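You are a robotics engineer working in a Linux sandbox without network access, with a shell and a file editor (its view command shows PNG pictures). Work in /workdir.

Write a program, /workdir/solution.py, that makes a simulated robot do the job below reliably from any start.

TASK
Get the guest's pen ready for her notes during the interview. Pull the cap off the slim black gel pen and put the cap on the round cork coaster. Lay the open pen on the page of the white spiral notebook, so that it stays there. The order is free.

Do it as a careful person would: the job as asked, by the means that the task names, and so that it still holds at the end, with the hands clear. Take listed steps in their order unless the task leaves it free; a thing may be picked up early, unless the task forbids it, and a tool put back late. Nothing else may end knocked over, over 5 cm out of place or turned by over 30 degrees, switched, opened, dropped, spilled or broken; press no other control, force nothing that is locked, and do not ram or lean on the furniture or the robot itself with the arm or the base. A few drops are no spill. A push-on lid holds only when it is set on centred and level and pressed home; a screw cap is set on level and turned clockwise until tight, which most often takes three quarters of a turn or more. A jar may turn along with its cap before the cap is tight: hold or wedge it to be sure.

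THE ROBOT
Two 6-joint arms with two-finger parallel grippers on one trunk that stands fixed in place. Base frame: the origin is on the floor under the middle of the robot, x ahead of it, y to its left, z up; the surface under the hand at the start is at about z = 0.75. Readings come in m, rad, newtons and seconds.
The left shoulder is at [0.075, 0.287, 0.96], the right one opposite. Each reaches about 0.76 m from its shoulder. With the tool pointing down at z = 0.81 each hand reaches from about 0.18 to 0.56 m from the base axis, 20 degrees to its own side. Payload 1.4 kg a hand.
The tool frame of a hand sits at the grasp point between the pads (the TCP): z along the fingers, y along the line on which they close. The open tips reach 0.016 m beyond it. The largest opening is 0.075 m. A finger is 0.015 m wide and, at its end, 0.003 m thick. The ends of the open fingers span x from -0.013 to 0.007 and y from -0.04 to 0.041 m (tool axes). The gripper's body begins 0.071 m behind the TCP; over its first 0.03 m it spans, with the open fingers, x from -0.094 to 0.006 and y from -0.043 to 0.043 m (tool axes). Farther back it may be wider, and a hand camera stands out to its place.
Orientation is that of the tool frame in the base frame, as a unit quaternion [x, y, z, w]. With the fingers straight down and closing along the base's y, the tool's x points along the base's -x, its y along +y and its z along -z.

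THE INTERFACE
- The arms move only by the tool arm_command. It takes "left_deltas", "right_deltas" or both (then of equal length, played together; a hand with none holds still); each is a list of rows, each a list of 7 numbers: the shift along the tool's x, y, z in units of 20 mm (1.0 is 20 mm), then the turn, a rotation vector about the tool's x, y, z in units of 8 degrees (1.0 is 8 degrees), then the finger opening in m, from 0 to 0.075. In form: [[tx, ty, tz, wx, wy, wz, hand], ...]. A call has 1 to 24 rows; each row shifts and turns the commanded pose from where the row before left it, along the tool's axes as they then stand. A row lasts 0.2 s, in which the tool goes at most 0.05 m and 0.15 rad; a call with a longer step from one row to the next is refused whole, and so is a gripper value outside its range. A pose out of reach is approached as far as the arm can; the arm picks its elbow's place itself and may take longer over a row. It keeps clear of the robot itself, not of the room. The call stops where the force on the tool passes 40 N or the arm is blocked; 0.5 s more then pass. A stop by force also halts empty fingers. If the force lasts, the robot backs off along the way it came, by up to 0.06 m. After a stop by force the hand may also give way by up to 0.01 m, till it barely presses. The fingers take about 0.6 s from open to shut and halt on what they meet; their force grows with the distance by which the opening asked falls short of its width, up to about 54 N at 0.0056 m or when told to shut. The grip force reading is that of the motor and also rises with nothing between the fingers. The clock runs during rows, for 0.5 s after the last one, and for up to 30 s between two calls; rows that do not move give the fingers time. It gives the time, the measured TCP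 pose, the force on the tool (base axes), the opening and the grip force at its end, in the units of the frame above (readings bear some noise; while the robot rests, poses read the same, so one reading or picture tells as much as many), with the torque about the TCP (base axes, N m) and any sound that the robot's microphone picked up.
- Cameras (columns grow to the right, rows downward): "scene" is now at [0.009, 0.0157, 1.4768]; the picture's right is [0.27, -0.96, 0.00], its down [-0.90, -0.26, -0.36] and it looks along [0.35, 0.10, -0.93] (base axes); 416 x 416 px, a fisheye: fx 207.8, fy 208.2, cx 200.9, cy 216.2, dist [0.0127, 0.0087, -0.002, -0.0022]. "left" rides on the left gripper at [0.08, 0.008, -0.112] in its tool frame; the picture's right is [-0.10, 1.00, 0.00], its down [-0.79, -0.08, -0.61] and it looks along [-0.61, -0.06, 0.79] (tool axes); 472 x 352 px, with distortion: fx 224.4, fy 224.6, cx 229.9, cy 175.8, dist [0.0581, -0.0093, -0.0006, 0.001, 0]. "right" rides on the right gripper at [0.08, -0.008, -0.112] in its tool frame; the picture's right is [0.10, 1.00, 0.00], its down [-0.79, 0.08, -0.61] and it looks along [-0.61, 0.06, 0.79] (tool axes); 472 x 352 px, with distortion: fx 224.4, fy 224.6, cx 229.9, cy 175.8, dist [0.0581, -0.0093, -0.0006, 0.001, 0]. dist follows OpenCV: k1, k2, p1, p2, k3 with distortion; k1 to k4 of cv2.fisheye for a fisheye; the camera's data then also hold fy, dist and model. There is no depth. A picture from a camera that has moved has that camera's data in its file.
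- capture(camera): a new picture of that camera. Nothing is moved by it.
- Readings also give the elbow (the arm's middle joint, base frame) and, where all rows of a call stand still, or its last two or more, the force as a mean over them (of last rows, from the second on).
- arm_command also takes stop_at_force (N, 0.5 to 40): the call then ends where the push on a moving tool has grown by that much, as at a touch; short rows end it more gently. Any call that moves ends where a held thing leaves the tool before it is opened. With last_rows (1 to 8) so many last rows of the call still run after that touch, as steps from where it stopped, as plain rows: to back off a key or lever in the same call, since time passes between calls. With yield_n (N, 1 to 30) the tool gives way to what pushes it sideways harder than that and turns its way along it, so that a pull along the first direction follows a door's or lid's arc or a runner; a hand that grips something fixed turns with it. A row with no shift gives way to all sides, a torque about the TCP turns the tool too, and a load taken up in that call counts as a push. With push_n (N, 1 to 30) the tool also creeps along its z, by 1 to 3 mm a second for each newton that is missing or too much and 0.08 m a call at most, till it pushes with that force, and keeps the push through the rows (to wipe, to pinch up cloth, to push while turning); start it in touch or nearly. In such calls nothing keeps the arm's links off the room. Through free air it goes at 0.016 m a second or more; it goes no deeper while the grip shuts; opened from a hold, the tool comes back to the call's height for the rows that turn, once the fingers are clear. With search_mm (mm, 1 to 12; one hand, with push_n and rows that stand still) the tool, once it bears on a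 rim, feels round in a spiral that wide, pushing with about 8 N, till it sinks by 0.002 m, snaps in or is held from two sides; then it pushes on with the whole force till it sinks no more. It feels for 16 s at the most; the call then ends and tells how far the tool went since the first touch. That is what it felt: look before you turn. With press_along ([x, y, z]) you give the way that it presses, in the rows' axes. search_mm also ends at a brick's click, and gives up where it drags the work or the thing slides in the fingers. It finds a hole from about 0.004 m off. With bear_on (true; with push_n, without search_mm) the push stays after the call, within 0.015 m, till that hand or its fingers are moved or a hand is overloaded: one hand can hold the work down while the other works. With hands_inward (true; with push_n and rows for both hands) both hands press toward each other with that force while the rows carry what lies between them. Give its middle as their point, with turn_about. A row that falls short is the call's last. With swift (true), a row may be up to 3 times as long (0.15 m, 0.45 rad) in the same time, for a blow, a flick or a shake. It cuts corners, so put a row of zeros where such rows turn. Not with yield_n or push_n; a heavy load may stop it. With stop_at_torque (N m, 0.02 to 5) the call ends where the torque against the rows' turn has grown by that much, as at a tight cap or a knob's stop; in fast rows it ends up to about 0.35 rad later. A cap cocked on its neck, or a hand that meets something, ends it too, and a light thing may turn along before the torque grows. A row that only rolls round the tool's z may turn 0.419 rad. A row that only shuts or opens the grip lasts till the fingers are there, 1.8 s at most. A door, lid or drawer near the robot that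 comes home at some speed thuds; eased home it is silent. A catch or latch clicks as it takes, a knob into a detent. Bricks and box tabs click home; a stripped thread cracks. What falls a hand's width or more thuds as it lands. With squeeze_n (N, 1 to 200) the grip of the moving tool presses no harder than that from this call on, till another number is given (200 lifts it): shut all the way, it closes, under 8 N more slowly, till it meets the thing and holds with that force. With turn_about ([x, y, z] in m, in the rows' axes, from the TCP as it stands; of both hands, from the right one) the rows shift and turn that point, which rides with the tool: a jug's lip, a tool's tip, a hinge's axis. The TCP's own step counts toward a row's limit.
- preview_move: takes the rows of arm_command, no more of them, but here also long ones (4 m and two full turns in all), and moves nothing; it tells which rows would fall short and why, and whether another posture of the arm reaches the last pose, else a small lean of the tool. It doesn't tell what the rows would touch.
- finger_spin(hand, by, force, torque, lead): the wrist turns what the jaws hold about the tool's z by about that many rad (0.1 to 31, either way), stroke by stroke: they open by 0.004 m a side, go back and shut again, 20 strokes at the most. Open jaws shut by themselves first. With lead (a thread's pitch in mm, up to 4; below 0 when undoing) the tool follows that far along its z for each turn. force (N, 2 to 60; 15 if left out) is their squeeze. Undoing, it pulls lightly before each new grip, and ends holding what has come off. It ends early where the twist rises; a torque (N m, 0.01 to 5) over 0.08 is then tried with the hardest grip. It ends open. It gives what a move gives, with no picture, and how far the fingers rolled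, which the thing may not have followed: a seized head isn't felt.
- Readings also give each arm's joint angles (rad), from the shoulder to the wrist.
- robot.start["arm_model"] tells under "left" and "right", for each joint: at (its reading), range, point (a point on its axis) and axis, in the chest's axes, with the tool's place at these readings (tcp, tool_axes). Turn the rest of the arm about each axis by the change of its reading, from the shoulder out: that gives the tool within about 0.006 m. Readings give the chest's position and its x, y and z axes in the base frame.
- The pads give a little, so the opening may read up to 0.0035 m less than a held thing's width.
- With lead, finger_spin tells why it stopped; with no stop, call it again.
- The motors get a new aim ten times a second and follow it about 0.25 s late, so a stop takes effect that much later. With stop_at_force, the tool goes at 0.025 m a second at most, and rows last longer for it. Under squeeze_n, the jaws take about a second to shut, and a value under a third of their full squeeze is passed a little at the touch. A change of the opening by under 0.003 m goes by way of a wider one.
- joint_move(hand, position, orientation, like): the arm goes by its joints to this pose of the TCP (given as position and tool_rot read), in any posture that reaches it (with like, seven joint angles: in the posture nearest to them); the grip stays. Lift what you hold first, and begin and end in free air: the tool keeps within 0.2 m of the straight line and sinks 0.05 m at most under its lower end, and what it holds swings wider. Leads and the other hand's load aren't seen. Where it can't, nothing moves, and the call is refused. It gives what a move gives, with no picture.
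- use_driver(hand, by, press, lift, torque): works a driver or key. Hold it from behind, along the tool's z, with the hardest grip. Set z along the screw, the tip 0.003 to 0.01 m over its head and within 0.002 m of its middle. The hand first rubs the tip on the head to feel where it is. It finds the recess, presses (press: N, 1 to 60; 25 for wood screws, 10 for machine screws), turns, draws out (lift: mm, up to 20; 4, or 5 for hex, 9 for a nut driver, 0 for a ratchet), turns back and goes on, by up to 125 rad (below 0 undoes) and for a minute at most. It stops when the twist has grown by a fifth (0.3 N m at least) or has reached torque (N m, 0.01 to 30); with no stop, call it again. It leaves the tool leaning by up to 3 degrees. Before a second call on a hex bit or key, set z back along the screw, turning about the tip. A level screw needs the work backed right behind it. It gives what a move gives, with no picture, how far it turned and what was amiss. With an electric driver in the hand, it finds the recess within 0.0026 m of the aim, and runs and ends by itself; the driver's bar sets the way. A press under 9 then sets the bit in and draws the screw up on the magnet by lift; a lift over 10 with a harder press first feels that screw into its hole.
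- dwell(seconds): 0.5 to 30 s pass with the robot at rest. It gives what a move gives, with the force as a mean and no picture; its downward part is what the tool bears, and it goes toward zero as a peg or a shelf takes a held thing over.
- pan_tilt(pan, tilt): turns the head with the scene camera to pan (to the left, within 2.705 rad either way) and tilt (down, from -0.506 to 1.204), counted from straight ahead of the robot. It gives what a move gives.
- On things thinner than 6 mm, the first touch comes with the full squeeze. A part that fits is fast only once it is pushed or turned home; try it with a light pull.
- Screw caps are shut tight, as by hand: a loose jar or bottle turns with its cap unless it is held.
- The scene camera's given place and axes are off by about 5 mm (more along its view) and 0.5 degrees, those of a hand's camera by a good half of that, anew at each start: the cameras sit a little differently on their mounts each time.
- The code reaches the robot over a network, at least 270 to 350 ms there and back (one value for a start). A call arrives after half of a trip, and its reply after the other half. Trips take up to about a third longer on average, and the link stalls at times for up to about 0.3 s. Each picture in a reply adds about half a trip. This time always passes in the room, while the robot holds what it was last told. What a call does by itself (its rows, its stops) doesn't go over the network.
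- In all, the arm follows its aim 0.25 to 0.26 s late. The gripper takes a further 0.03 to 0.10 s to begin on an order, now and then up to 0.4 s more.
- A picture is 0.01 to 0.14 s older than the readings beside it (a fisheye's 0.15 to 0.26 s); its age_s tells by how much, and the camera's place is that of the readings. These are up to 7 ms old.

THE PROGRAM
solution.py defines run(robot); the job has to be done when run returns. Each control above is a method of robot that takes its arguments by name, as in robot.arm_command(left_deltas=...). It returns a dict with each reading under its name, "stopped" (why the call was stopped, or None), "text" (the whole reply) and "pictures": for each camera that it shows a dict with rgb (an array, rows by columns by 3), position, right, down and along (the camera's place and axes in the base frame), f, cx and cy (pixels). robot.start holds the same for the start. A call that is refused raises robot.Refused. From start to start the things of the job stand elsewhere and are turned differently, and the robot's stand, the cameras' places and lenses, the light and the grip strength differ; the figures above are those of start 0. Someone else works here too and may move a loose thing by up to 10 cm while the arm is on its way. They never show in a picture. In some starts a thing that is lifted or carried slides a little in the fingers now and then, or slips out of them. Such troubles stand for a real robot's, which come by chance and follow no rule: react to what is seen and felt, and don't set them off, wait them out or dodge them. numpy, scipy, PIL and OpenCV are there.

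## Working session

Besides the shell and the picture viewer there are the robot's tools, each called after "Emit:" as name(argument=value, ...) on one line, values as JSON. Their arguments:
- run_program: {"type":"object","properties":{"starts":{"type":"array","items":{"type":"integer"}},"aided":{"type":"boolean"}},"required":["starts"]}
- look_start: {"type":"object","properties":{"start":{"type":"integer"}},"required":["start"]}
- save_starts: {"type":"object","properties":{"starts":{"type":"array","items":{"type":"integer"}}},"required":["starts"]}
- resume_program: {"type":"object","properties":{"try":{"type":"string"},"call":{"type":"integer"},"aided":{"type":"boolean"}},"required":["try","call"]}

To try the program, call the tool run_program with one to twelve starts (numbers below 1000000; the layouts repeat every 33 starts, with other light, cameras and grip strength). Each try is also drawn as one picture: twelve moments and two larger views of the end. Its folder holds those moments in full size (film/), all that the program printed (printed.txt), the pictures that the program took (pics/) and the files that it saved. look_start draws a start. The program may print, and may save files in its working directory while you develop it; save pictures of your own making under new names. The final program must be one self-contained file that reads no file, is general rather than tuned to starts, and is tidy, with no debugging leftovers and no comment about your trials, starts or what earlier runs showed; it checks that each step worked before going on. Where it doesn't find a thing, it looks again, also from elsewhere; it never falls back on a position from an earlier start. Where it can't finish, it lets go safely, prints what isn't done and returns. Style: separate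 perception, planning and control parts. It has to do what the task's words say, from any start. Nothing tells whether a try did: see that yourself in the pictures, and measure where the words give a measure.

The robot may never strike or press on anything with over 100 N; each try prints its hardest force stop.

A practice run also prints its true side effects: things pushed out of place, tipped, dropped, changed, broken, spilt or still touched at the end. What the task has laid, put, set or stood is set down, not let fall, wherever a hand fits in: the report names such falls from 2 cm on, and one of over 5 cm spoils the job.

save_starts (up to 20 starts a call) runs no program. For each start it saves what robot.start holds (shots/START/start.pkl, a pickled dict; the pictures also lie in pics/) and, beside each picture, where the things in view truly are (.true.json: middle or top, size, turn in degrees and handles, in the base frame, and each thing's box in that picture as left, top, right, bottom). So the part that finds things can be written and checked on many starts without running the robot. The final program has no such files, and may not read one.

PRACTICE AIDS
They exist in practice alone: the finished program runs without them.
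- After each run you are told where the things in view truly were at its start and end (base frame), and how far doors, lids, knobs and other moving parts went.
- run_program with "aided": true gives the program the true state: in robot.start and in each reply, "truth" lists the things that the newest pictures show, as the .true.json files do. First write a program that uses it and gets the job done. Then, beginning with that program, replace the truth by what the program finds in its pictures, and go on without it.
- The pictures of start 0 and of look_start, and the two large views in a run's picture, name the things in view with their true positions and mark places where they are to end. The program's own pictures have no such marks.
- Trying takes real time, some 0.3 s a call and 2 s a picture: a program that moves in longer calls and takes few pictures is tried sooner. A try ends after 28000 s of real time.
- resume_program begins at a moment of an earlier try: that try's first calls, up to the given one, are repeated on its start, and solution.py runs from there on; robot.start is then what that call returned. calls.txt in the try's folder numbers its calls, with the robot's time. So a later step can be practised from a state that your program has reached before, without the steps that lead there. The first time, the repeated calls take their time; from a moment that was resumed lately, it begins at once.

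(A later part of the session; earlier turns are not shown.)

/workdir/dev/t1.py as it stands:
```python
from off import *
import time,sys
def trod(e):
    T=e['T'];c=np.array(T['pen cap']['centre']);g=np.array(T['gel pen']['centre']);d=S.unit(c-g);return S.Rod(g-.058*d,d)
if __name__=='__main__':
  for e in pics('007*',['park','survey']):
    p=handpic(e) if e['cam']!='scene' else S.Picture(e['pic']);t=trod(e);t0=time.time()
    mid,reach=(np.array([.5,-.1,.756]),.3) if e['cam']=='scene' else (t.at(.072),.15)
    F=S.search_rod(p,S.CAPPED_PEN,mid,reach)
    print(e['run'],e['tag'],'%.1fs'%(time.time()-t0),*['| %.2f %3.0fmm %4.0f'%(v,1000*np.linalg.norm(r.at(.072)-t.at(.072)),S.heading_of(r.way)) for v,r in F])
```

Emit:
run_program(starts=[1,17,5], aided=true)

```text
start 1: the program ran to its end; ended at 403 s after 210 calls; force stops 0; side effects: none; picture: runs/028_start1/film.png
truly, at the start (base frame, m): gel pen middle [0.47, -0.089, 0.755], turned -120.0 degrees; coaster middle [0.613, -0.278, 0.753], turned 98.0 degrees; spiral notebook middle [0.601, 0.077, 0.761], turned 45.0 degrees; lid middle [0.24, -0.38, 0.96], turned 19.0 degrees; water bottle middle [0.24, -0.38, 0.856], turned 19.0 degrees; pen cap middle [0.532, -0.126, 0.756], turned -120.0 degrees; tall glass middle [0.31, -0.48, 0.825], turned 0.0 degrees; sponge middle [0.55, -0.44, 0.766]
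truly, at the end (base frame, m): gel pen middle [0.445, -0.149, 0.755], turned 176.0 degrees; coaster middle [0.613, -0.278, 0.753], turned 98.0 degrees; spiral notebook middle [0.601, 0.077, 0.761], turned 45.0 degrees; pen cap middle [0.439, -0.221, 0.756], turned 176.0 degrees; water bottle middle [0.24, -0.38, 0.856], turned 19.0 degrees; sponge middle [0.55, -0.44, 0.766]; marker pen cap middle [0.643, -0.385, 0.759], turned 85.0 degrees; marker pen middle [0.69, -0.39, 0.758], turned 85.0 degrees; highlighter middle [0.681, -0.448, 0.758], turned 98.0 degrees
truly, parts that move: dial turns from 0 (shut) to 355 (open) degrees: 0 at the start, 0 to 0 on the way, 0 at the end; guest boom forearm turns from 0 (shut) to 45 (open) degrees: -0 at the start, -0 to -0 on the way, -0 at the end; guest boom arm turns from 0 (shut) to 45 (open) degrees: -0 at the start, -0 to -0 on the way, -0 at the end
['-31/-31', '18/19', '68/68', '118/117', '167/167', '-145/-145', '-95/-95']
calls 210 t 403 cpu 48

start 17: the program ran to its end; ended at 418 s after 209 calls; force stops 0; side effects: none; picture: runs/028_start17/film.png
truly, at the start (base frame, m): gel pen middle [0.47, -0.139, 0.755], turned -120.0 degrees; coaster middle [0.621, -0.334, 0.753], turned -112.0 degrees; spiral notebook middle [0.601, 0.027, 0.761], turned 45.0 degrees; lid middle [0.24, -0.43, 0.96], turned 20.0 degrees; water bottle middle [0.24, -0.43, 0.856], turned 20.0 degrees; pen cap middle [0.532, -0.176, 0.756], turned -120.0 degrees; guest pop screen middle [0.716, 0.281, 1.06], turned to -0.0 degrees (shut 0.0, open 150.0); tall glass middle [0.31, -0.53, 0.825], turned 0.0 degrees; guest microphone middle [0.786, 0.244, 0.982], turned -28.0 degrees; guest shock mount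 middle [0.802, 0.222, 0.954], turned to -0.0 degrees (shut 0.0, open 20.0)
truly, at the end (base frame, m): gel pen middle [0.441, -0.208, 0.755], turned 176.0 degrees; coaster middle [0.621, -0.334, 0.753], turned -112.0 degrees; spiral notebook middle [0.601, 0.027, 0.761], turned 45.0 degrees; pen cap middle [0.435, -0.28, 0.756], turned 176.0 degrees; water bottle middle [0.24, -0.43, 0.856], turned 20.0 degrees; sponge middle [0.55, -0.49, 0.766]
truly, parts that move: guest pop screen turns from 0 (shut) to 150 (open) degrees: -0 at the start, -0 to -0 on the way, -0 at the end; guest shock mount turns from 0 (shut) to 20 (open) degrees: -0 at the start, -0 to -0 on the way, -0 at the end; dial turns from 0 (shut) to 355 (open) degrees: 0 at the start, 0 to 0 on the way, 0 at the end; guest boom forearm turns from 0 (shut) to 45 (open) degrees: -0 at the start, -0 to -0 on the way, -0 at the end; guest boom arm turns from 0 (shut) to 45 (open) degrees: -0 at the start, -0 to -0 on the way, -0 at the end
['-33/-31', '17/19', '67/69', '116/119', '163/167', '-146/-145', '-96/-95']
calls 209 t 417 cpu 49

start 5: the program ran to its end; ended at 398 s after 208 calls; force stops 0; side effects: none; picture: runs/028_start5/film.png
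truly, at the start (base frame, m): gel pen middle [0.52, -0.139, 0.755], turned -120.0 degrees; coaster middle [0.513, -0.319, 0.753], turned 76.0 degrees; spiral notebook middle [0.651, 0.027, 0.761], turned 45.0 degrees; water bottle middle [0.29, -0.43, 0.856], turned 20.0 degrees; pen cap middle [0.582, -0.176, 0.756], turned -120.0 degrees; tall glass middle [0.36, -0.53, 0.825], turned 0.0 degrees; sponge middle [0.6, -0.49, 0.766]; marker pen cap middle [0.693, -0.435, 0.759], turned 85.0 degrees; dial middle [0.52, -0.62, 0.798], turned to 0.0 degrees (shut 0.0, open 355.0); kitchen timer middle [0.52, -0.62, 0.767], turned 10.0 degrees; highlighter cap middle [0.684, -0.504, 0.759], turned 98.0 degrees; marker pen middle [0.74, -0.44, 0.758], turned 85.0 degrees
truly, at the end (base frame, m): gel pen middle [0.438, -0.205, 0.755], turned 177.0 degrees; coaster middle [0.513, -0.319, 0.753], turned 76.0 degrees; spiral notebook middle [0.651, 0.027, 0.761], turned 45.0 degrees; pen cap middle [0.433, -0.277, 0.755], turned 177.0 degrees; water bottle middle [0.29, -0.43, 0.856], turned 20.0 degrees; sponge middle [0.6, -0.49, 0.766]; marker pen cap middle [0.693, -0.435, 0.759], turned 85.0 degrees; highlighter cap middle [0.684, -0.504, 0.759], turned 98.0 degrees; marker pen middle [0.74, -0.44, 0.758], turned 85.0 degrees; highlighter middle [0.731, -0.498, 0.758], turned 98.0 degrees
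truly, parts that move: dial turns from 0 (shut) to 355 (open) degrees: 0 at the start, 0 to 0 on the way, 0 at the end; guest boom forearm turns from 0 (shut) to 45 (open) degrees: -0 at the start, -0 to -0 on the way, -0 at the end; guest boom arm turns from 0 (shut) to 45 (open) degrees: -0 at the start, -0 to -0 on the way, -0 at the end
['-29/-31', '21/19', '71/69', '121/118', '167/167', '-141/-143', '-93/-94']
calls 208 t 397 cpu 49
```

```bash
cd /workdir; cp dev/sol.py solution.py; cp dev/sol.py dev/sol_v8.py; python -m pyflakes solution.py 2>&1 | head; python - <<'E'
import ast,re,collections
s=open('/workdir/solution.py').read();t=ast.parse(s)
names=[n.name for n in ast.walk(t) if isinstance(n,(ast.FunctionDef,ast.ClassDef))]+[x.id for n in ast.walk(t) if isinstance(n,ast.Assign) for y in n.targets for x in ast.walk(y) if isinstance(x,ast.Name) and x.id.isupper()]
for n in set(names):
    if len(re.findall(r'\b'+n+r'\b',s))<2: print('unused',n)
for f in ast.walk(t):
    if isinstance(f,ast.FunctionDef):
        st={x.id for x in ast.walk(f) if isinstance(x,ast.Name) and isinstance(x.ctx,ast.Store)}|{a.arg for a in f.args.args}
        ld={x.id for x in ast.walk(f) if isinstance(x,ast.Name) and isinstance(x.ctx,ast.Load)}
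        if st-ld-{'_','self'}: print(f.name,st-ld-{'_','self'})
print(len(s.splitlines()),max(map(len,s.splitlines())))
print(re.findall(r'.*(?:open\(|truth|pickle|imwrite|sleep).*',s))
E
grep -n '#' solution.py | grep -v '====' ; md5sum solution.py
```

```text
python3.13: No module named pyflakes
1382 120
[]
15:# The things and the hand
26:# Pen and cap are rods. Stations along them count from the pen's metal point.
41:# Where the fingers hold a rod, in tool axes, and the stations at which they take the pen.
45:# Things are carried low, and pointing a little to the right suits both arms.
140:# Perception
385:        # A shadow beside the pen draws the best peak aside.
504:# Planning
511:    # How far plans keep from the joint stops (rad); the wrist needs room for corrections by eye.
754:# Control
958:# The job
965:    # The merit that a sighting needs: by itself, to be worth a closer look, and where the rod is expected.
979:        # The loose cap's open end gives no hold and may pass for the closed one: each try takes it elsewhere.
981:        # Each try shows the held pen to the left hand against another background.
984:    # ----- Looking -----
1098:    # ----- Handling -----
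1114:            # The cap is hard to see between the fingers, but the felt height sharpens its last sighting.
1216:    # ----- Steps -----
b3767ce14058f99ab4e22ba711a0384e  solution.py
```

Emit:
run_program(starts=[165,166,167,168,169,170,171,172,173,174,186,194])

```text
start 165: the program ran to its end; ended at 183 s after 83 calls; force stops 0; side effects: none; picture: runs/029_start165/film.png
truly, at the start (base frame, m): gel pen middle [0.52, -0.089, 0.755], turned -120.0 degrees; coaster middle [0.545, -0.235, 0.753], turned 139.0 degrees; spiral notebook middle [0.651, 0.077, 0.761], turned 45.0 degrees; water bottle middle [0.29, -0.38, 0.856], turned 20.0 degrees; pen cap middle [0.582, -0.126, 0.756], turned -120.0 degrees; sponge middle [0.6, -0.44, 0.766]; marker pen cap middle [0.693, -0.385, 0.759], turned 85.0 degrees
truly, at the end (base frame, m): gel pen middle [0.642, 0.079, 0.768], turned -117.0 degrees; coaster middle [0.546, -0.235, 0.753], turned 139.0 degrees; spiral notebook middle [0.651, 0.077, 0.761], turned 45.0 degrees; lid middle [0.29, -0.38, 0.96], turned 20.0 degrees; water bottle middle [0.29, -0.38, 0.856], turned 20.0 degrees; tall glass middle [0.36, -0.48, 0.825], turned 0.0 degrees; mug middle [0.37, -0.64, 0.797], turned -160.0 degrees; dial middle [0.52, -0.57, 0.798], turned to 0.0 degrees (shut 0.0, open 355.0); kitchen timer middle [0.52, -0.57, 0.767], turned 10.0 degrees; sponge middle [0.6, -0.44, 0.766]
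truly, parts that move: guest pop screen turns from 0 (shut) to 150 (open) degrees: -0 at the start, -0 to -0 on the way, -0 at the end; dial turns from 0 (shut) to 355 (open) degrees: 0 at the start, 0 to 0 on the way, 0 at the end; guest boom forearm turns from 0 (shut) to 45 (open) degrees: -0 at the start, -0 to -0 on the way, -0 at the end; guest boom arm turns from 0 (shut) to 45 (open) degrees: -0 at the start, -0 to -0 on the way, -0 at the end; guest shock mount turns from 0 (shut) to 20 (open) degrees: -0 at the start, -0 to -0 on the way, -0 at the end; guest microphone clamp slides from -2 (shut) to 3 (open) mm: -0 at the start, -0 to -0 on the way, -0 at the end
Done.

start 166: the program ran to its end; ended at 183 s after 82 calls; force stops 0; side effects: none; picture: runs/029_start166/film.png
truly, at the start (base frame, m): gel pen middle [0.47, -0.089, 0.755], turned -120.0 degrees; coaster middle [0.613, -0.278, 0.753], turned 98.0 degrees; spiral notebook middle [0.601, 0.077, 0.761], turned 45.0 degrees; lid middle [0.24, -0.38, 0.96], turned 19.0 degrees; water bottle middle [0.24, -0.38, 0.856], turned 19.0 degrees; pen cap middle [0.532, -0.126, 0.756], turned -120.0 degrees; tall glass middle [0.31, -0.48, 0.825], turned 0.0 degrees; guest pop screen middle [0.716, 0.331, 1.06], turned to -0.0 degrees (shut 0.0, open 150.0); guest microphone middle [0.786, 0.294, 0.982], turned -28.0 degrees
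truly, at the end (base frame, m): gel pen middle [0.606, 0.076, 0.768], turned -115.0 degrees; coaster middle [0.615, -0.278, 0.753], turned 98.0 degrees; spiral notebook middle [0.601, 0.077, 0.761], turned 45.0 degrees; lid middle [0.24, -0.38, 0.96], turned 19.0 degrees; tall glass middle [0.31, -0.48, 0.825], turned 0.0 degrees; water bottle middle [0.24, -0.38, 0.856], turned 19.0 degrees; mug middle [0.32, -0.64, 0.797], turned -160.0 degrees; dial middle [0.47, -0.57, 0.798], turned to 0.0 degrees (shut 0.0, open 355.0); kitchen timer middle [0.47, -0.57, 0.767], turned 10.0 degrees; sponge middle [0.55, -0.44, 0.766]; highlighter cap middle [0.634, -0.454, 0.759], turned 98.0 degrees
truly, parts that move: guest pop screen turns from 0 (shut) to 150 (open) degrees: -0 at the start, -0 to -0 on the way, -0 at the end; dial turns from 0 (shut) to 355 (open) degrees: 0 at the start, 0 to 0 on the way, 0 at the end; guest boom forearm turns from 0 (shut) to 45 (open) degrees: -0 at the start, -0 to -0 on the way, -0 at the end; guest boom arm turns from 0 (shut) to 45 (open) degrees: -0 at the start, -0 to -0 on the way, -0 at the end; guest shock mount turns from 0 (shut) to 20 (open) degrees: -0 at the start, -0 to -0 on the way, -0 at the end; guest microphone clamp slides from -2 (shut) to 3 (open) mm: -0 at the start, -0 to -0 on the way, -0 at the end
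Done.

start 167: the program ran to its end; ended at 200 s after 87 calls; force stops 0; side effects: none; picture: runs/029_start167/film.png
truly, at the start (base frame, m): gel pen middle [0.52, -0.189, 0.755], turned -120.0 degrees; coaster middle [0.659, -0.335, 0.753], turned 16.0 degrees; spiral notebook middle [0.651, -0.023, 0.761], turned 45.0 degrees; lid middle [0.29, -0.48, 0.96], turned 20.0 degrees; water bottle middle [0.29, -0.48, 0.856], turned 20.0 degrees; tall glass middle [0.36, -0.58, 0.825], turned 0.0 degrees; mug middle [0.37, -0.74, 0.797], turned -160.0 degrees; dial middle [0.52, -0.67, 0.798], turned to 0.0 degrees (shut 0.0, open 355.0); kitchen timer middle [0.52, -0.67, 0.767], turned 10.0 degrees; pen cap middle [0.582, -0.226, 0.756], turned -120.0 degrees; sponge middle [0.6, -0.54, 0.766]
truly, at the end (base frame, m): gel pen middle [0.628, -0.02, 0.768], turned 68.0 degrees; coaster middle [0.662, -0.336, 0.753], turned 16.0 degrees; spiral notebook middle [0.651, -0.023, 0.761], turned 45.0 degrees; lid middle [0.29, -0.48, 0.96], turned 20.0 degrees; water bottle middle [0.29, -0.48, 0.856], turned 20.0 degrees; tall glass middle [0.36, -0.58, 0.825], turned 0.0 degrees; mug middle [0.37, -0.74, 0.797], turned -160.0 degrees; dial middle [0.52, -0.67, 0.798], turned to 0.0 degrees (shut 0.0, open 355.0); kitchen timer middle [0.52, -0.67, 0.767], turned 10.0 degrees; sponge middle [0.6, -0.54, 0.766]
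truly, parts that move: dial turns from 0 (shut) to 355 (open) degrees: 0 at the start, 0 to 0 on the way, 0 at the end; guest boom forearm turns from 0 (shut) to 45 (open) degrees: -0 at the start, -0 to -0 on the way, -0 at the end; guest boom arm turns from 0 (shut) to 45 (open) degrees: -0 at the start, -0 to -0 on the way, -0 at the end; guest shock mount turns from 0 (shut) to 20 (open) degrees: -0 at the start, -0 to -0 on the way, -0 at the end; guest microphone clamp slides from -2 (shut) to 3 (open) mm: -0 at the start, -0 to -0 on the way, -0 at the end; guest pop screen turns from 0 (shut) to 150 (open) degrees: -0 at the start, -0 to -0 on the way, -0 at the end
Done.

start 168: the program ran to its end; ended at 184 s after 82 calls; force stops 0; side effects: none; picture: runs/029_start168/film.png
truly, at the start (base frame, m): gel pen middle [0.52, -0.139, 0.755], turned -120.0 degrees; coaster middle [0.472, -0.3, 0.753], turned 140.0 degrees; spiral notebook middle [0.651, 0.027, 0.761], turned 45.0 degrees; lid middle [0.29, -0.43, 0.96], turned 20.0 degrees; water bottle middle [0.29, -0.43, 0.856], turned 20.0 degrees; pen cap middle [0.582, -0.176, 0.756], turned -120.0 degrees; tall glass middle [0.36, -0.53, 0.825], turned 0.0 degrees
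truly, at the end (base frame, m): gel pen middle [0.632, 0.035, 0.768], turned -116.0 degrees; coaster middle [0.473, -0.3, 0.753], turned 141.0 degrees; spiral notebook middle [0.651, 0.027, 0.761], turned 45.0 degrees; lid middle [0.29, -0.43, 0.96], turned 20.0 degrees; water bottle middle [0.29, -0.43, 0.856], turned 20.0 degrees; tall glass middle [0.36, -0.53, 0.825], turned 0.0 degrees; mug middle [0.37, -0.69, 0.797], turned -160.0 degrees; dial middle [0.52, -0.62, 0.798], turned to 0.0 degrees (shut 0.0, open 355.0); kitchen timer middle [0.52, -0.62, 0.767], turned 10.0 degrees; pen cap middle [0.475, -0.3, 0.762], turned -115.0 degrees; sponge middle [0.6, -0.49, 0.766]
truly, parts that move: dial turns from 0 (shut) to 355 (open) degrees: 0 at the start, 0 to 0 on the way, 0 at the end; guest boom forearm turns from 0 (shut) to 45 (open) degrees: -0 at the start, -0 to -0 on the way, -0 at the end; guest boom arm turns from 0 (shut) to 45 (open) degrees: -0 at the start, -0 to -0 on the way, -0 at the end; guest shock mount turns from 0 (shut) to 20 (open) degrees: -0 at the start, -0 to -0 on the way, -0 at the end; guest microphone clamp slides from -2 (shut) to 3 (open) mm: -0 at the start, -0 to -0 on the way, -0 at the end; guest pop screen turns from 0 (shut) to 150 (open) degrees: -0 at the start, -0 to -0 on the way, -0 at the end
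Done.

start 169: the program ran to its end; ended at 194 s after 87 calls; force stops 0; side effects: none; picture: runs/029_start169/film.png
truly, at the start (base frame, m): gel pen middle [0.47, -0.089, 0.755], turned -120.0 degrees; coaster middle [0.501, -0.251, 0.753], turned -107.0 degrees; spiral notebook middle [0.601, 0.077, 0.761], turned 45.0 degrees; pen cap middle [0.532, -0.126, 0.756], turned -120.0 degrees; water bottle middle [0.24, -0.38, 0.856], turned 20.0 degrees; sponge middle [0.55, -0.44, 0.766]; marker pen cap middle [0.643, -0.385, 0.759], turned 85.0 degrees
truly, at the end (base frame, m): gel pen middle [0.589, 0.071, 0.768], turned -117.0 degrees; coaster middle [0.499, -0.255, 0.753], turned -107.0 degrees; spiral notebook middle [0.601, 0.077, 0.761], turned 45.0 degrees; lid middle [0.24, -0.38, 0.96], turned 20.0 degrees; tall glass middle [0.31, -0.48, 0.825], turned 0.0 degrees; water bottle middle [0.24, -0.38, 0.856], turned 20.0 degrees; mug middle [0.32, -0.64, 0.797], turned -160.0 degrees; dial middle [0.47, -0.57, 0.798], turned to 0.0 degrees (shut 0.0, open 355.0); kitchen timer middle [0.47, -0.57, 0.767], turned 10.0 degrees; sponge middle [0.55, -0.44, 0.766]; pen cap middle [0.494, -0.249, 0.762], turned -115.0 degrees; highlighter cap middle [0.634, -0.454, 0.759], turned 98.0 degrees
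truly, parts that move: dial turns from 0 (shut) to 355 (open) degrees: 0 at the start, 0 to 0 on the way, 0 at the end; guest boom forearm turns from 0 (shut) to 45 (open) degrees: -0 at the start, -0 to -0 on the way, -0 at the end; guest boom arm turns from 0 (shut) to 45 (open) degrees: -0 at the start, -0 to -0 on the way, -0 at the end; guest shock mount turns from 0 (shut) to 20 (open) degrees: -0 at the start, -0 to -0 on the way, -0 at the end; guest microphone clamp slides from -2 (shut) to 3 (open) mm: -0 at the start, -0 to -0 on the way, -0 at the end; guest pop screen turns from 0 (shut) to 150 (open) degrees: -0 at the start, -0 to -0 on the way, -0 at the end
Done.

start 170: the program ran to its end; ended at 189 s after 81 calls; force stops 0; side effects: none; picture: runs/029_start170/film.png
truly, at the start (base frame, m): gel pen middle [0.52, -0.139, 0.755], turned -120.0 degrees; coaster middle [0.513, -0.319, 0.753], turned 76.0 degrees; spiral notebook middle [0.651, 0.027, 0.761], turned 45.0 degrees; lid middle [0.29, -0.43, 0.96], turned 20.0 degrees; water bottle middle [0.29, -0.43, 0.856], turned 20.0 degrees; pen cap middle [0.582, -0.176, 0.756], turned -120.0 degrees; tall glass middle [0.36, -0.53, 0.825], turned 0.0 degrees; sponge middle [0.6, -0.49, 0.766]
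truly, at the end (base frame, m): gel pen middle [0.635, 0.028, 0.768], turned -116.0 degrees; coaster middle [0.515, -0.319, 0.753], turned 76.0 degrees; spiral notebook middle [0.651, 0.027, 0.761], turned 45.0 degrees; lid middle [0.29, -0.43, 0.96], turned 20.0 degrees; water bottle middle [0.29, -0.43, 0.856], turned 20.0 degrees; tall glass middle [0.36, -0.53, 0.825], turned 0.0 degrees; mug middle [0.37, -0.69, 0.797], turned -160.0 degrees; dial middle [0.52, -0.62, 0.798], turned to 0.0 degrees (shut 0.0, open 355.0); kitchen timer middle [0.52, -0.62, 0.767], turned 10.0 degrees; pen cap middle [0.516, -0.322, 0.762], turned -118.0 degrees; sponge middle [0.6, -0.49, 0.766]
truly, parts that move: dial turns from 0 (shut) to 355 (open) degrees: 0 at the start, 0 to 0 on the way, 0 at the end; guest boom forearm turns from 0 (shut) to 45 (open) degrees: -0 at the start, -0 to -0 on the way, -0 at the end; guest boom arm turns from 0 (shut) to 45 (open) degrees: -0 at the start, -0 to -0 on the way, -0 at the end; guest shock mount turns from 0 (shut) to 20 (open) degrees: -0 at the start, -0 to -0 on the way, -0 at the end; guest microphone clamp slides from -2 (shut) to 3 (open) mm: -0 at the start, -0 to -0 on the way, -0 at the end; guest pop screen turns from 0 (shut) to 150 (open) degrees: -0 at the start, -0 to -0 on the way, -0 at the end
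Done.

start 171: the program ran to its end; ended at 187 s after 83 calls; force stops 0; side effects: none; picture: runs/029_start171/film.png
truly, at the start (base frame, m): gel pen middle [0.47, -0.089, 0.755], turned -120.0 degrees; coaster middle [0.4, -0.237, 0.753], turned -156.0 degrees; spiral notebook middle [0.601, 0.077, 0.761], turned 45.0 degrees; lid middle [0.24, -0.38, 0.96], turned 19.0 degrees; water bottle middle [0.24, -0.38, 0.856], turned 19.0 degrees; pen cap middle [0.532, -0.126, 0.756], turned -120.0 degrees; tall glass middle [0.31, -0.48, 0.825], turned 0.0 degrees; sponge middle [0.55, -0.44, 0.766]
truly, at the end (base frame, m): gel pen middle [0.61, 0.081, 0.768], turned -116.0 degrees; coaster middle [0.398, -0.241, 0.753], turned -157.0 degrees; spiral notebook middle [0.601, 0.077, 0.761], turned 45.0 degrees; lid middle [0.24, -0.38, 0.96], turned 19.0 degrees; tall glass middle [0.31, -0.48, 0.825], turned 0.0 degrees; water bottle middle [0.24, -0.38, 0.856], turned 19.0 degrees; mug middle [0.32, -0.64, 0.797], turned -160.0 degrees; dial middle [0.47, -0.57, 0.798], turned to 0.0 degrees (shut 0.0, open 355.0); kitchen timer middle [0.47, -0.57, 0.767], turned 10.0 degrees; sponge middle [0.55, -0.44, 0.766]; pen cap middle [0.402, -0.236, 0.762], turned -115.0 degrees; highlighter cap middle [0.634, -0.454, 0.759], turned 98.0 degrees
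truly, parts that move: dial turns from 0 (shut) to 355 (open) degrees: 0 at the start, 0 to 0 on the way, 0 at the end; guest boom forearm turns from 0 (shut) to 45 (open) degrees: -0 at the start, -0 to -0 on the way, -0 at the end; guest boom arm turns from 0 (shut) to 45 (open) degrees: -0 at the start, -0 to -0 on the way, -0 at the end; guest shock mount turns from 0 (shut) to 20 (open) degrees: -0 at the start, -0 to -0 on the way, -0 at the end; guest microphone clamp slides from -2 (shut) to 3 (open) mm: -0 at the start, -0 to -0 on the way, -0 at the end; guest pop screen turns from 0 (shut) to 150 (open) degrees: -0 at the start, -0 to -0 on the way, -0 at the end
Done.

start 172: the program ran to its end; ended at 229 s after 103 calls; force stops 0; side effects: none; picture: runs/029_start172/film.png
truly, at the start (base frame, m): gel pen middle [0.52, -0.139, 0.755], turned -120.0 degrees; coaster middle [0.463, -0.327, 0.753], turned -79.0 degrees; spiral notebook middle [0.651, 0.027, 0.761], turned 45.0 degrees; lid middle [0.29, -0.43, 0.96], turned 20.0 degrees; water bottle middle [0.29, -0.43, 0.856], turned 20.0 degrees; pen cap middle [0.582, -0.176, 0.756], turned -120.0 degrees; tall glass middle [0.36, -0.53, 0.825], turned 0.0 degrees; sponge middle [0.6, -0.49, 0.766]
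truly, at the end (base frame, m): gel pen middle [0.635, 0.026, 0.768], turned -115.0 degrees; coaster middle [0.464, -0.327, 0.753], turned -79.0 degrees; spiral notebook middle [0.651, 0.027, 0.761], turned 45.0 degrees; lid middle [0.29, -0.43, 0.96], turned 20.0 degrees; water bottle middle [0.29, -0.43, 0.856], turned 20.0 degrees; tall glass middle [0.36, -0.53, 0.825], turned 0.0 degrees; mug middle [0.37, -0.69, 0.797], turned -160.0 degrees; dial middle [0.52, -0.62, 0.798], turned to 0.0 degrees (shut 0.0, open 355.0); pen cap middle [0.458, -0.319, 0.763], turned -113.0 degrees; kitchen timer middle [0.52, -0.62, 0.767], turned 10.0 degrees; sponge middle [0.6, -0.49, 0.766]
truly, parts that move: dial turns from 0 (shut) to 355 (open) degrees: 0 at the start, 0 to 0 on the way, 0 at the end; guest boom forearm turns from 0 (shut) to 45 (open) degrees: -0 at the start, -0 to -0 on the way, -0 at the end; guest boom arm turns from 0 (shut) to 45 (open) degrees: -0 at the start, -0 to -0 on the way, -0 at the end; guest shock mount turns from 0 (shut) to 20 (open) degrees: -0 at the start, -0 to -0 on the way, -0 at the end; guest microphone clamp slides from -2 (shut) to 3 (open) mm: -0 at the start, -0 to -0 on the way, -0 at the end; guest pop screen turns from 0 (shut) to 150 (open) degrees: -0 at the start, -0 to -0 on the way, -0 at the end
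Setback: the right hand lost its hold.
Done.

start 173: the program ran to its end; ended at 192 s after 84 calls; force stops 0; side effects: none; picture: runs/029_start173/film.png
truly, at the start (base frame, m): gel pen middle [0.47, -0.089, 0.755], turned -120.0 degrees; coaster middle [0.432, -0.281, 0.753], turned -10.0 degrees; spiral notebook middle [0.601, 0.077, 0.761], turned 45.0 degrees; water bottle middle [0.24, -0.38, 0.856], turned 20.0 degrees; pen cap middle [0.532, -0.126, 0.756], turned -120.0 degrees; tall glass middle [0.31, -0.48, 0.825], turned 0.0 degrees; sponge middle [0.55, -0.44, 0.766]; guest pop screen middle [0.716, 0.331, 1.06], turned to -0.0 degrees (shut 0.0, open 150.0); highlighter cap middle [0.634, -0.454, 0.759], turned 98.0 degrees; kitchen timer middle [0.47, -0.57, 0.767], turned 10.0 degrees; guest microphone middle [0.786, 0.294, 0.982], turned -28.0 degrees; marker pen middle [0.69, -0.39, 0.758], turned 85.0 degrees
truly, at the end (base frame, m): gel pen middle [0.595, 0.074, 0.768], turned -118.0 degrees; coaster middle [0.434, -0.277, 0.753], turned -10.0 degrees; spiral notebook middle [0.601, 0.077, 0.761], turned 45.0 degrees; lid middle [0.24, -0.38, 0.96], turned 20.0 degrees; tall glass middle [0.31, -0.48, 0.825], turned 0.0 degrees; water bottle middle [0.24, -0.38, 0.856], turned 20.0 degrees; mug middle [0.32, -0.64, 0.797], turned -160.0 degrees; dial middle [0.47, -0.57, 0.798], turned to 0.0 degrees (shut 0.0, open 355.0); kitchen timer middle [0.47, -0.57, 0.767], turned 10.0 degrees; sponge middle [0.55, -0.44, 0.766]; pen cap middle [0.438, -0.271, 0.762], turned -113.0 degrees; highlighter cap middle [0.634, -0.454, 0.759], turned 98.0 degrees
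truly, parts that move: guest pop screen turns from 0 (shut) to 150 (open) degrees: -0 at the start, -0 to -0 on the way, -0 at the end; dial turns from 0 (shut) to 355 (open) degrees: 0 at the start, 0 to 0 on the way, 0 at the end; guest boom forearm turns from 0 (shut) to 45 (open) degrees: -0 at the start, -0 to -0 on the way, -0 at the end; guest boom arm turns from 0 (shut) to 45 (open) degrees: -0 at the start, -0 to -0 on the way, -0 at the end; guest shock mount turns from 0 (shut) to 20 (open) degrees: -0 at the start, -0 to -0 on the way, -0 at the end
Done.

start 174: the program ran to its end; ended at 195 s after 83 calls; force stops 0; side effects: none; picture: runs/029_start174/film.png
truly, at the start (base frame, m): gel pen middle [0.47, -0.139, 0.755], turned -120.0 degrees; coaster middle [0.631, -0.239, 0.753], turned 77.0 degrees; spiral notebook middle [0.601, 0.027, 0.761], turned 45.0 degrees; lid middle [0.24, -0.43, 0.96], turned 20.0 degrees; water bottle middle [0.24, -0.43, 0.856], turned 20.0 degrees; pen cap middle [0.532, -0.176, 0.756], turned -120.0 degrees; tall glass middle [0.31, -0.53, 0.825], turned 0.0 degrees
truly, at the end (base frame, m): gel pen middle [0.61, 0.019, 0.768], turned -117.0 degrees; coaster middle [0.626, -0.243, 0.753], turned 77.0 degrees; spiral notebook middle [0.601, 0.027, 0.761], turned 45.0 degrees; lid middle [0.24, -0.43, 0.96], turned 20.0 degrees; water bottle middle [0.24, -0.43, 0.856], turned 20.0 degrees; tall glass middle [0.31, -0.53, 0.825], turned 0.0 degrees; mug middle [0.32, -0.69, 0.797], turned -160.0 degrees; dial middle [0.47, -0.62, 0.798], turned to 0.0 degrees (shut 0.0, open 355.0); kitchen timer middle [0.47, -0.62, 0.767], turned 10.0 degrees; sponge middle [0.55, -0.49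, 0.766]; highlighter cap middle [0.634, -0.504, 0.759], turned 98.0 degrees; marker pen cap middle [0.643, -0.435, 0.759], turned 85.0 degrees
truly, parts that move: dial turns from 0 (shut) to 355 (open) degrees: 0 at the start, 0 to 0 on the way, 0 at the end; guest boom forearm turns from 0 (shut) to 45 (open) degrees: -0 at the start, -0 to -0 on the way, -0 at the end; guest boom arm turns from 0 (shut) to 45 (open) degrees: -0 at the start, -0 to -0 on the way, -0 at the end; guest shock mount turns from 0 (shut) to 20 (open) degrees: -0 at the start, -0 to -0 on the way, -0 at the end; guest microphone clamp slides from -2 (shut) to 3 (open) mm: -0 at the start, -0 to -0 on the way, -0 at the end; guest pop screen turns from 0 (shut) to 150 (open) degrees: -0 at the start, -0 to -0 on the way, -0 at the end
Done.

start 186: the program ran to its end; ended at 202 s after 83 calls; force stops 0; side effects: none; picture: runs/029_start186/film.png
truly, at the start (base frame, m): gel pen middle [0.57, -0.189, 0.755], turned -120.0 degrees; coaster middle [0.678, -0.39, 0.753], turned 7.0 degrees; spiral notebook middle [0.701, -0.023, 0.761], turned 45.0 degrees; lid middle [0.34, -0.48, 0.96], turned 20.0 degrees; water bottle middle [0.34, -0.48, 0.856], turned 20.0 degrees; pen cap middle [0.632, -0.226, 0.756], turned -120.0 degrees; tall glass middle [0.41, -0.58, 0.825], turned 0.0 degrees
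truly, at the end (base frame, m): gel pen middle [0.623, 0.001, 0.768], turned -116.0 degrees; coaster middle [0.68, -0.39, 0.753], turned 6.0 degrees; spiral notebook middle [0.701, -0.023, 0.761], turned 45.0 degrees; lid middle [0.34, -0.48, 0.96], turned 20.0 degrees; water bottle middle [0.34, -0.48, 0.856], turned 20.0 degrees; tall glass middle [0.41, -0.58, 0.825], turned 0.0 degrees; mug middle [0.42, -0.74, 0.797], turned -160.0 degrees; dial middle [0.57, -0.67, 0.798], turned to 0.0 degrees (shut 0.0, open 355.0); kitchen timer middle [0.57, -0.67, 0.767], turned 10.0 degrees
truly, parts that move: dial turns from 0 (shut) to 355 (open) degrees: 0 at the start, 0 to 0 on the way, 0 at the end; guest boom forearm turns from 0 (shut) to 45 (open) degrees: -0 at the start, -0 to -0 on the way, -0 at the end; guest boom arm turns from 0 (shut) to 45 (open) degrees: -0 at the start, -0 to -0 on the way, -0 at the end; guest shock mount turns from 0 (shut) to 20 (open) degrees: -0 at the start, -0 to -0 on the way, -0 at the end; guest microphone clamp slides from -2 (shut) to 3 (open) mm: -0 at the start, -0 to -0 on the way, -0 at the end; guest pop screen turns from 0 (shut) to 150 (open) degrees: -0 at the start, -0 to -0 on the way, -0 at the end
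Done.

start 194: the program ran to its end; ended at 368 s after 138 calls; force stops 0; side effects: none; picture: runs/029_start194/film.png
truly, at the start (base frame, m): gel pen middle [0.57, -0.089, 0.755], turned -120.0 degrees; coaster middle [0.685, -0.212, 0.753], turned -81.0 degrees; spiral notebook middle [0.701, 0.077, 0.761], turned 45.0 degrees; lid middle [0.34, -0.38, 0.96], turned 20.0 degrees; water bottle middle [0.34, -0.38, 0.856], turned 20.0 degrees; pen cap middle [0.632, -0.126, 0.756], turned -120.0 degrees; tall glass middle [0.41, -0.48, 0.825], turned 0.0 degrees; sponge middle [0.65, -0.44, 0.766]
truly, at the end (base frame, m): gel pen middle [0.652, 0.087, 0.768], turned -113.0 degrees; coaster middle [0.685, -0.212, 0.753], turned -81.0 degrees; spiral notebook middle [0.701, 0.077, 0.761], turned 45.0 degrees; lid middle [0.34, -0.38, 0.96], turned 20.0 degrees; water bottle middle [0.34, -0.38, 0.856], turned 20.0 degrees; tall glass middle [0.41, -0.48, 0.825], turned 0.0 degrees; mug middle [0.42, -0.64, 0.797], turned -160.0 degrees; dial middle [0.57, -0.57, 0.798], turned to 0.0 degrees (shut 0.0, open 355.0); kitchen timer middle [0.57, -0.57, 0.767], turned 10.0 degrees
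truly, parts that move: dial turns from 0 (shut) to 355 (open) degrees: 0 at the start, 0 to 0 on the way, 0 at the end; guest boom arm turns from 0 (shut) to 45 (open) degrees: -0 at the start, -0 to -0 on the way, -0 at the end; guest boom forearm turns from 0 (shut) to 45 (open) degrees: -0 at the start, -0 to -0 on the way, -0 at the end; guest shock mount turns from 0 (shut) to 20 (open) degrees: -0 at the start, -0 to -0 on the way, -0 at the end; guest microphone clamp slides from -2 (shut) to 3 (open) mm: -0 at the start, -0 to -0 on the way, -0 at the end; guest pop screen turns from 0 (shut) to 150 (open) degrees: -0 at the start, -0 to -0 on the way, -0 at the end
Setback: the right hand lost its hold.
Cannot put the cap on the coaster: the cap is not to be found.
Not done: put the cap on the coaster.
```

View /workdir/runs/029_start194/film.png

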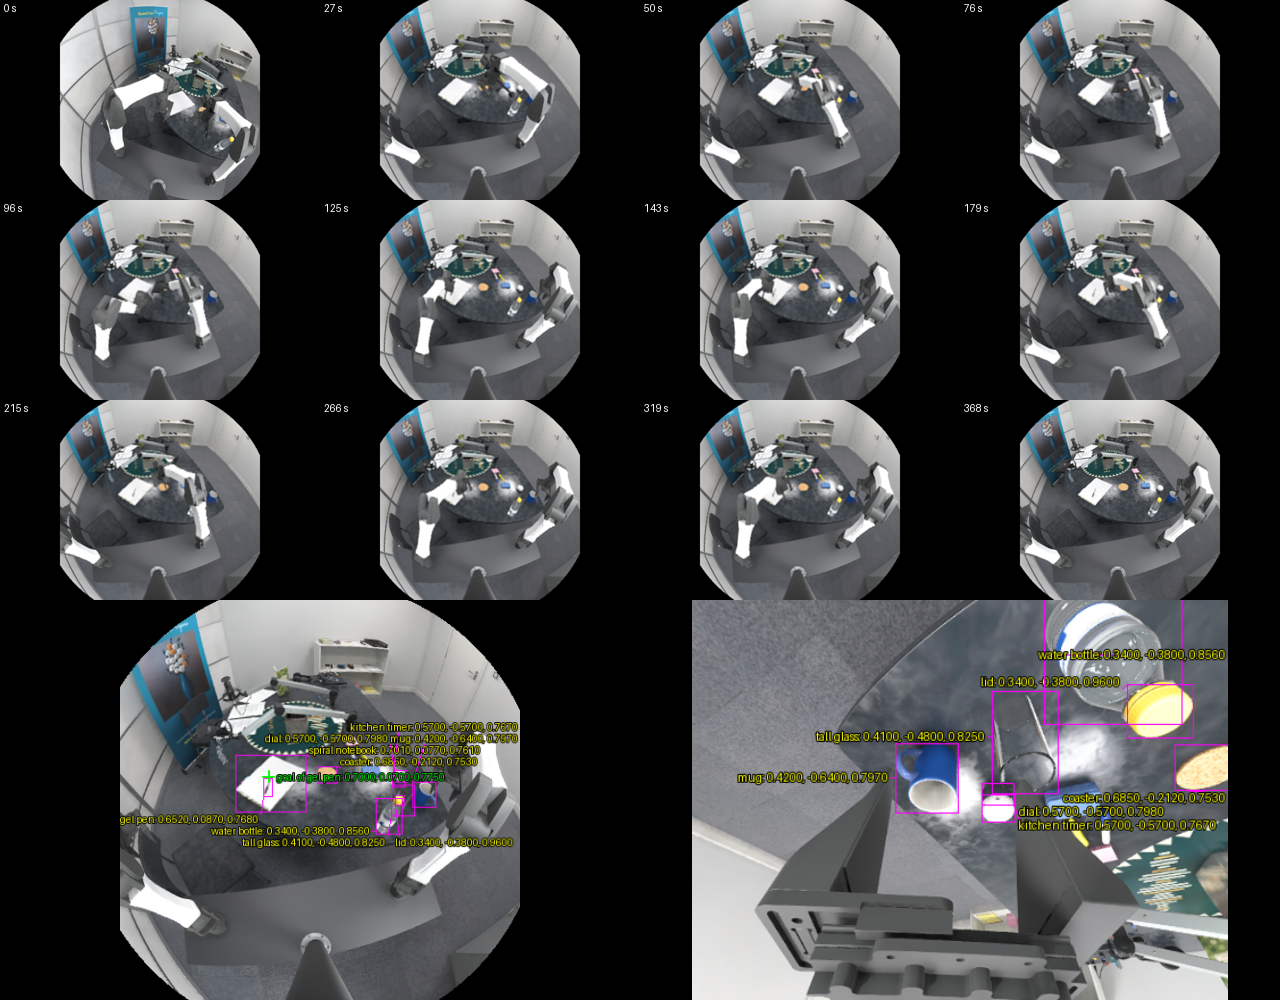

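```bash
cd /workdir; ls runs/029_start194 runs/029_start194/pics | head -150 | tr '\n' ' '; echo; sed -n 40,80p runs/029_start194/calls.txt | cut -c1-200; cat dev/endv.py; cat dev/show.py; cat dev/harness.py
```

```text
runs/029_start194: calls.txt film film.png pics printed.txt solution.py  runs/029_start194/pics: 000_left.json 000_left.png 000_right.json 000_right.png 000_scene.json 000_scene.png 009_scene.json 009_scene.png 012_right.json 012_right.png 015_right.json 015_right.png 018_right.json 018_right.png 020_right.json 020_right.png 023_right.json 023_right.png 033_right.json 033_right.png 040_right.json 040_right.png 044_left.json 044_left.png 047_left.json 047_left.png 050_left.json 050_left.png 052_left.json 052_left.png 066_scene.json 066_scene.png 079_left.json 079_left.png 086_right.json 086_right.png 090_right.json 090_right.png 093_right.json 093_right.png 096_right.json 096_right.png 099_right.json 099_right.png 101_right.json 101_right.png 105_right.json 105_right.png 108_right.json 108_right.png 113_right.json 113_right.png 116_right.json 116_right.png 118_right.json 118_right.png 121_right.json 121_right.png 123_right.json 123_right.png 128_left.json 128_left.png 132_left.json 132_left.png 134_left.json 134_left.png 138_left.json 138_left.png 140_left.json 140_left.png 143_left.json 143_left.png 146_left.json 146_left.png 149_left.json 149_left.png 151_left.json 151_left.png 155_left.json 155_left.png 159_left.json 159_left.png 162_left.json 162_left.png 164_left.json 164_left.png 166_left.json 166_left.png 169_left.json 169_left.png 173_scene.json 173_scene.png 
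40 101.2 s arm_command
41 103.2 s arm_command
42 105.8 s arm_command
43 107.5 s arm_command
44 110.6 s arm_command
45 115.1 s arm_command
46 119.9 s arm_command
47 124.7 s arm_command
48 126.7 s arm_command
49 127.0 s capture
50 129.3 s arm_command
51 130.6 s arm_command
52 131.9 s arm_command
53 133.2 s arm_command
54 134.4 s arm_command
55 135.7 s arm_command
56 137.9 s arm_command
57 139.8 s arm_command
58 142.7 s arm_command
59 145.0 s arm_command
60 145.3 s capture
61 150.7 s arm_command
62 155.7 s arm_command
63 160.6 s arm_command
64 165.3 s arm_command
65 165.7 s capture
66 169.3 s arm_command
67 173.6 s arm_command
68 173.9 s capture
69 179.0 s arm_command
70 179.3 s capture
71 183.1 s arm_command
72 185.9 s arm_command
73 186.3 s capture
74 190.2 s arm_command
75 190.5 s capture
76 194.7 s arm_command
77 195.1 s capture
78 198.8 s arm_command
79 203.1 s arm_command
80 203.5 s capture
import sys,glob,cv2,numpy as np
ims=[]
for d in sorted(glob.glob('/workdir/runs/'+sys.argv[1])):
    f=sorted(glob.glob(d+'/pics/*_scene.png'))[-1]
    im=cv2.resize(cv2.imread(f)[130:245,115:275],None,fx=1.95,fy=1.95,interpolation=cv2.INTER_CUBIC);cv2.putText(im,d.split('start')[-1],(3,212),0,.6,(0,255,255),1);ims.append(im)
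while len(ims)%6: ims.append(0*ims[0])
cv2.imwrite('/workdir/m.png',np.vstack([np.hstack(ims[i:i+6]) for i in range(0,len(ims),6)]))
from t2 import *
SH=lambda l:tuple(S.Section(**d) for d in l)
def annot(e):
    im=e['pic']['rgb'].copy();p=S.Picture(e['pic']);txt=''
    for n,a,k,v in e.get('found',[]):
        if n=='find_rod': draw(p,S.Rod(**v['rod']),SH(a[0]),im,1);txt+=' %.2f'%v.get('merit',0)
        elif n=='track_pen': draw(p,S.Rod(**v['rod']),S.CAPPED_PEN,im,1);txt+=' %.2f'%v['merit']
        elif n=='bears_something' or v is None: txt+=' '+str(v)
        elif n=='find_coaster': cv2.polylines(im,[np.round(p.project(v['middle']+.05*np.array([S.way_of(t) for t in range(0,360,15)]))).astype(np.int32)],True,(0,255,0))
        elif n=='find_page': cv2.polylines(im,[np.round(p.project(np.array([v['middle']+i*.14*S.way_of(v['heading'])+j*.105*S.way_of(v['heading']+90) for i,j in((1,1),(1,-1),(-1,-1),(-1,1))]))).astype(np.int32)],True,(255,0,0))
    im=cv2.resize(im[120:240,140:300],None,fx=2,fy=2,interpolation=cv2.INTER_CUBIC) if e['cam']=='scene' else im[:240,70:390].copy()
    cv2.putText(im,f"{e['n']} {e['cam'][0]} {e['tag'].split('/')[-1]}{txt}",(3,234),0,.5,(255,255,0),1);return im
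if __name__=='__main__':
    a,b=map(int,sys.argv[2].split(':')) if len(sys.argv)>2 else (0,9999)
    P=[e for e in pics(sys.argv[1]) if a<=e['n']<=b and (len(sys.argv)<4 or e['tag'].endswith(tuple(sys.argv[3].split(','))))]
    save(grid([annot(e) for e in P[:30]],6),'/workdir/m.png');print(len(P))
import sys,pickle,traceback,inspect,time,os,json
sys.path.insert(0,'/workdir/dev')
import numpy as np, importlib
import sol as S
importlib.reload(S)
def tag():
    f=sys._getframe();n=[]
    while f:
        if f.f_code.co_filename.endswith('sol.py') and f.f_code.co_name not in ('run','do','persist','call','play','capture','look'): n.append(f.f_code.co_name)
        f=f.f_back
    return '/'.join(n[::-1])
class Rec:
    def __init__(s,robot,fault=None):
        s.robot=robot;s.start=s.r=robot.start;s.log=[];s.T={};s.Refused=robot.Refused;s.upd(s.start);s.n=0;s.fault=fault
    def upd(s,r):
        for t in r.get('truth') or []: s.T[t['name']]=t
    def __getattr__(s,name):
        def f(**kw):
            t=tag()
            if s.fault: kw=s.fault(s,name,kw,t) or kw
            r=getattr(s.robot,name)(**kw);s.upd(r);s.n+=1
            if name=='capture': s.log.append(dict(cam=kw['camera'],pic=r['pictures'][kw['camera']],T=dict(s.T),r=s.r,tag=t,n=s.n,found=[]))
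            elif 'time' in r: s.r=r;s.log.append(dict(r=r,tag=t,T=dict(s.T),n=s.n,kw=kw))
            return r
        return f
def plain(v):
    if hasattr(v,'_asdict'): return {k:plain(x) for k,x in v._asdict().items()}
    if isinstance(v,(tuple,list)): return [plain(x) for x in v]
    return v
def go(robot,fault=None,main=None):
    x=Rec(robot,fault)
    for name in ('find_rod','track_pen','find_coaster','find_page','bears_something'):
        def w(*a,_f=getattr(S,name),_n=name,**k):
            v=_f(*a,**k);[e for e in x.log if 'pic' in e][-1]['found'].append((_n,plain(a[1:]),k,plain(v)));return v
        setattr(S,name,w)
    mv=S.Hand.move
    def move(h,t,*a,**k):
        mv(h,t,*a,**k);x.log[-1]['target']=(h.side,t.place,t.axes,h.sag.copy())
    S.Hand.move=move
    t0=time.process_time()
    try: (main or S.run)(x)
    finally:
        pickle.dump(x.log,open('log.pkl','wb'));print('calls',x.n,'t',round(x.r['time']),'cpu',round(time.process_time()-t0))
```

```bash
cd /workdir; cat > dev/raw.py <<'E'
import sys,glob,cv2,numpy as np
d=glob.glob('/workdir/runs/'+sys.argv[1])[0];a,b=map(int,sys.argv[2].split(':'));n=int(sys.argv[3]) if len(sys.argv)>3 else 4
ims=[]
for f in sorted(glob.glob(d+'/pics/*.png')):
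    k=int(f.split('/')[-1][:3])
    if a<=k<=b:
        im=cv2.imread(f)
        if 'scene' in f: im=cv2.resize(im[120:238,125:283],(472,352),interpolation=cv2.INTER_CUBIC)
        cv2.putText(im,f.split('/')[-1][:-4],(3,345),0,.6,(0,255,255),1);ims.append(im)
while len(ims)%n: ims.append(0*ims[0])
cv2.imwrite('/workdir/m.png',np.vstack([np.hstack(ims[i:i+n]) for i in range(0,len(ims),n)]))
E
python dev/raw.py 029_start194 52:123; cat runs/029_start194/pics/086_right.json; cat dev/t22.py; cat dev/t2.py
```

```text
{"position": [0.4829, -0.123, 0.9015], "right": [-0.2602, 0.9645, -0.0462], "down": [0.3917, 0.1491, 0.908], "along": [0.8826, 0.2181, -0.4165], "f": 224.4, "cx": 229.9, "cy": 175.8, "fy": 224.6, "dist": [0.0581, -0.0093, -0.0006, 0.001, 0], "model": "radial", "age_s": 0.095}from show import *
import sol_v3 as O, multiprocessing as mp
cv2.setNumThreads(1)
E=[e for e in pics('01[1-9]*') if e['found'] and e['found'][0][0]=='find_rod' and len(e['found'][0][1][0])==1 and 'pen cap' in e['T']]
def one(i):
    e=E[i];n,a,k,v=e['found'][0];p=handpic(e);c=np.array(e['T']['pen cap']['centre']);out=[]
    for M in ((O,S) if len(sys.argv)<2 else (S,)):
        r,m=M.find_rod(p,M.CAP,M.Rod(**a[1]),*a[2:],**k);out.append((m,np.linalg.norm((r.at(.123)-c)[:2]),tuple(r)))
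    return out
if __name__=='__main__':
    print(len(E));R=mp.Pool(2).map(one,range(len(E)))
    pickle.dump([(e['run'],e['n'],e['tag'],r) for e,r in zip(E,R)],open('capreg%s.pkl'%''.join(sys.argv[1:]),'wb'))
    for e,r in zip(E,R):
        if abs(r[0][0]-r[-1][0])>.04 or abs(r[0][1]-r[-1][1])>.01: print(e['run'],e['n'],'/'.join(e['tag'].split('/')[-3:-1]),*['| %.2f %3.0fmm'%(m,1000*d) for m,d,_ in r])
from t1 import *
def surf(rod,eye,station,turn):
    across=S.unit(np.cross(rod.way,eye-rod.origin));facing=np.cross(across,rod.way)
    station,turn=np.broadcast_arrays(station,turn);radius=np.interp(station,*S.OUTLINE)[...,None]
    return rod.at(station)+radius*(np.cos(turn)[...,None]*facing+np.sin(turn)[...,None]*across)
def draw(p,rod,shape,im,k=2,col=(255,0,0)):
    for sec in shape:
        for t in (-np.pi/2,np.pi/2):
            for u in p.project(surf(rod,p.place,np.linspace(sec.start,sec.end,5),t)): cv2.circle(im,tuple(np.round((u+.5)*k-.5).astype(int).tolist()),k//2,col,-1)
        u=p.project(surf(rod,p.place,sec.start,0.));cv2.circle(im,tuple(np.round((u+.5)*k-.5).astype(int).tolist()),1,(0,255,0),-1)
if __name__=='__main__':
  ims=[];last=None
  for e in pics('007*',sys.argv[1].split(',')):
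    if e['cam']=='scene' or (e['tag']=='at' and e['cam']=='right'):continue
    p=handpic(e);t=trod(e);t0=time.time();P=pose(e['r'],e['cam'])
    v,f=S.find_rod(p,S.CAPPED_PEN,t,.04,16,e['cam']=='right')
    s=.13 if e['cam']=='right' else .05
    print(('\n'+e['run'][4:]) if e['run']!=last else '','| %.2f %.0f'%v,np.round(1000*(f.at(s)-t.at(s))).astype(int),np.round(np.degrees(f.way-t.way)).astype(int),end='');last=e['run']
    im=cv2.resize(e['pic']['rgb'],None,fx=2,fy=2,interpolation=cv2.INTER_CUBIC);draw(p,f,S.CAPPED_PEN,im);ims.append(im[:360,400:560] if e['cam']=='right' else im[:400,340:540])
  print(time.time()-t0);save(grid(ims,12 if e['cam']=='right' else 9),'/workdir/m.png')
```

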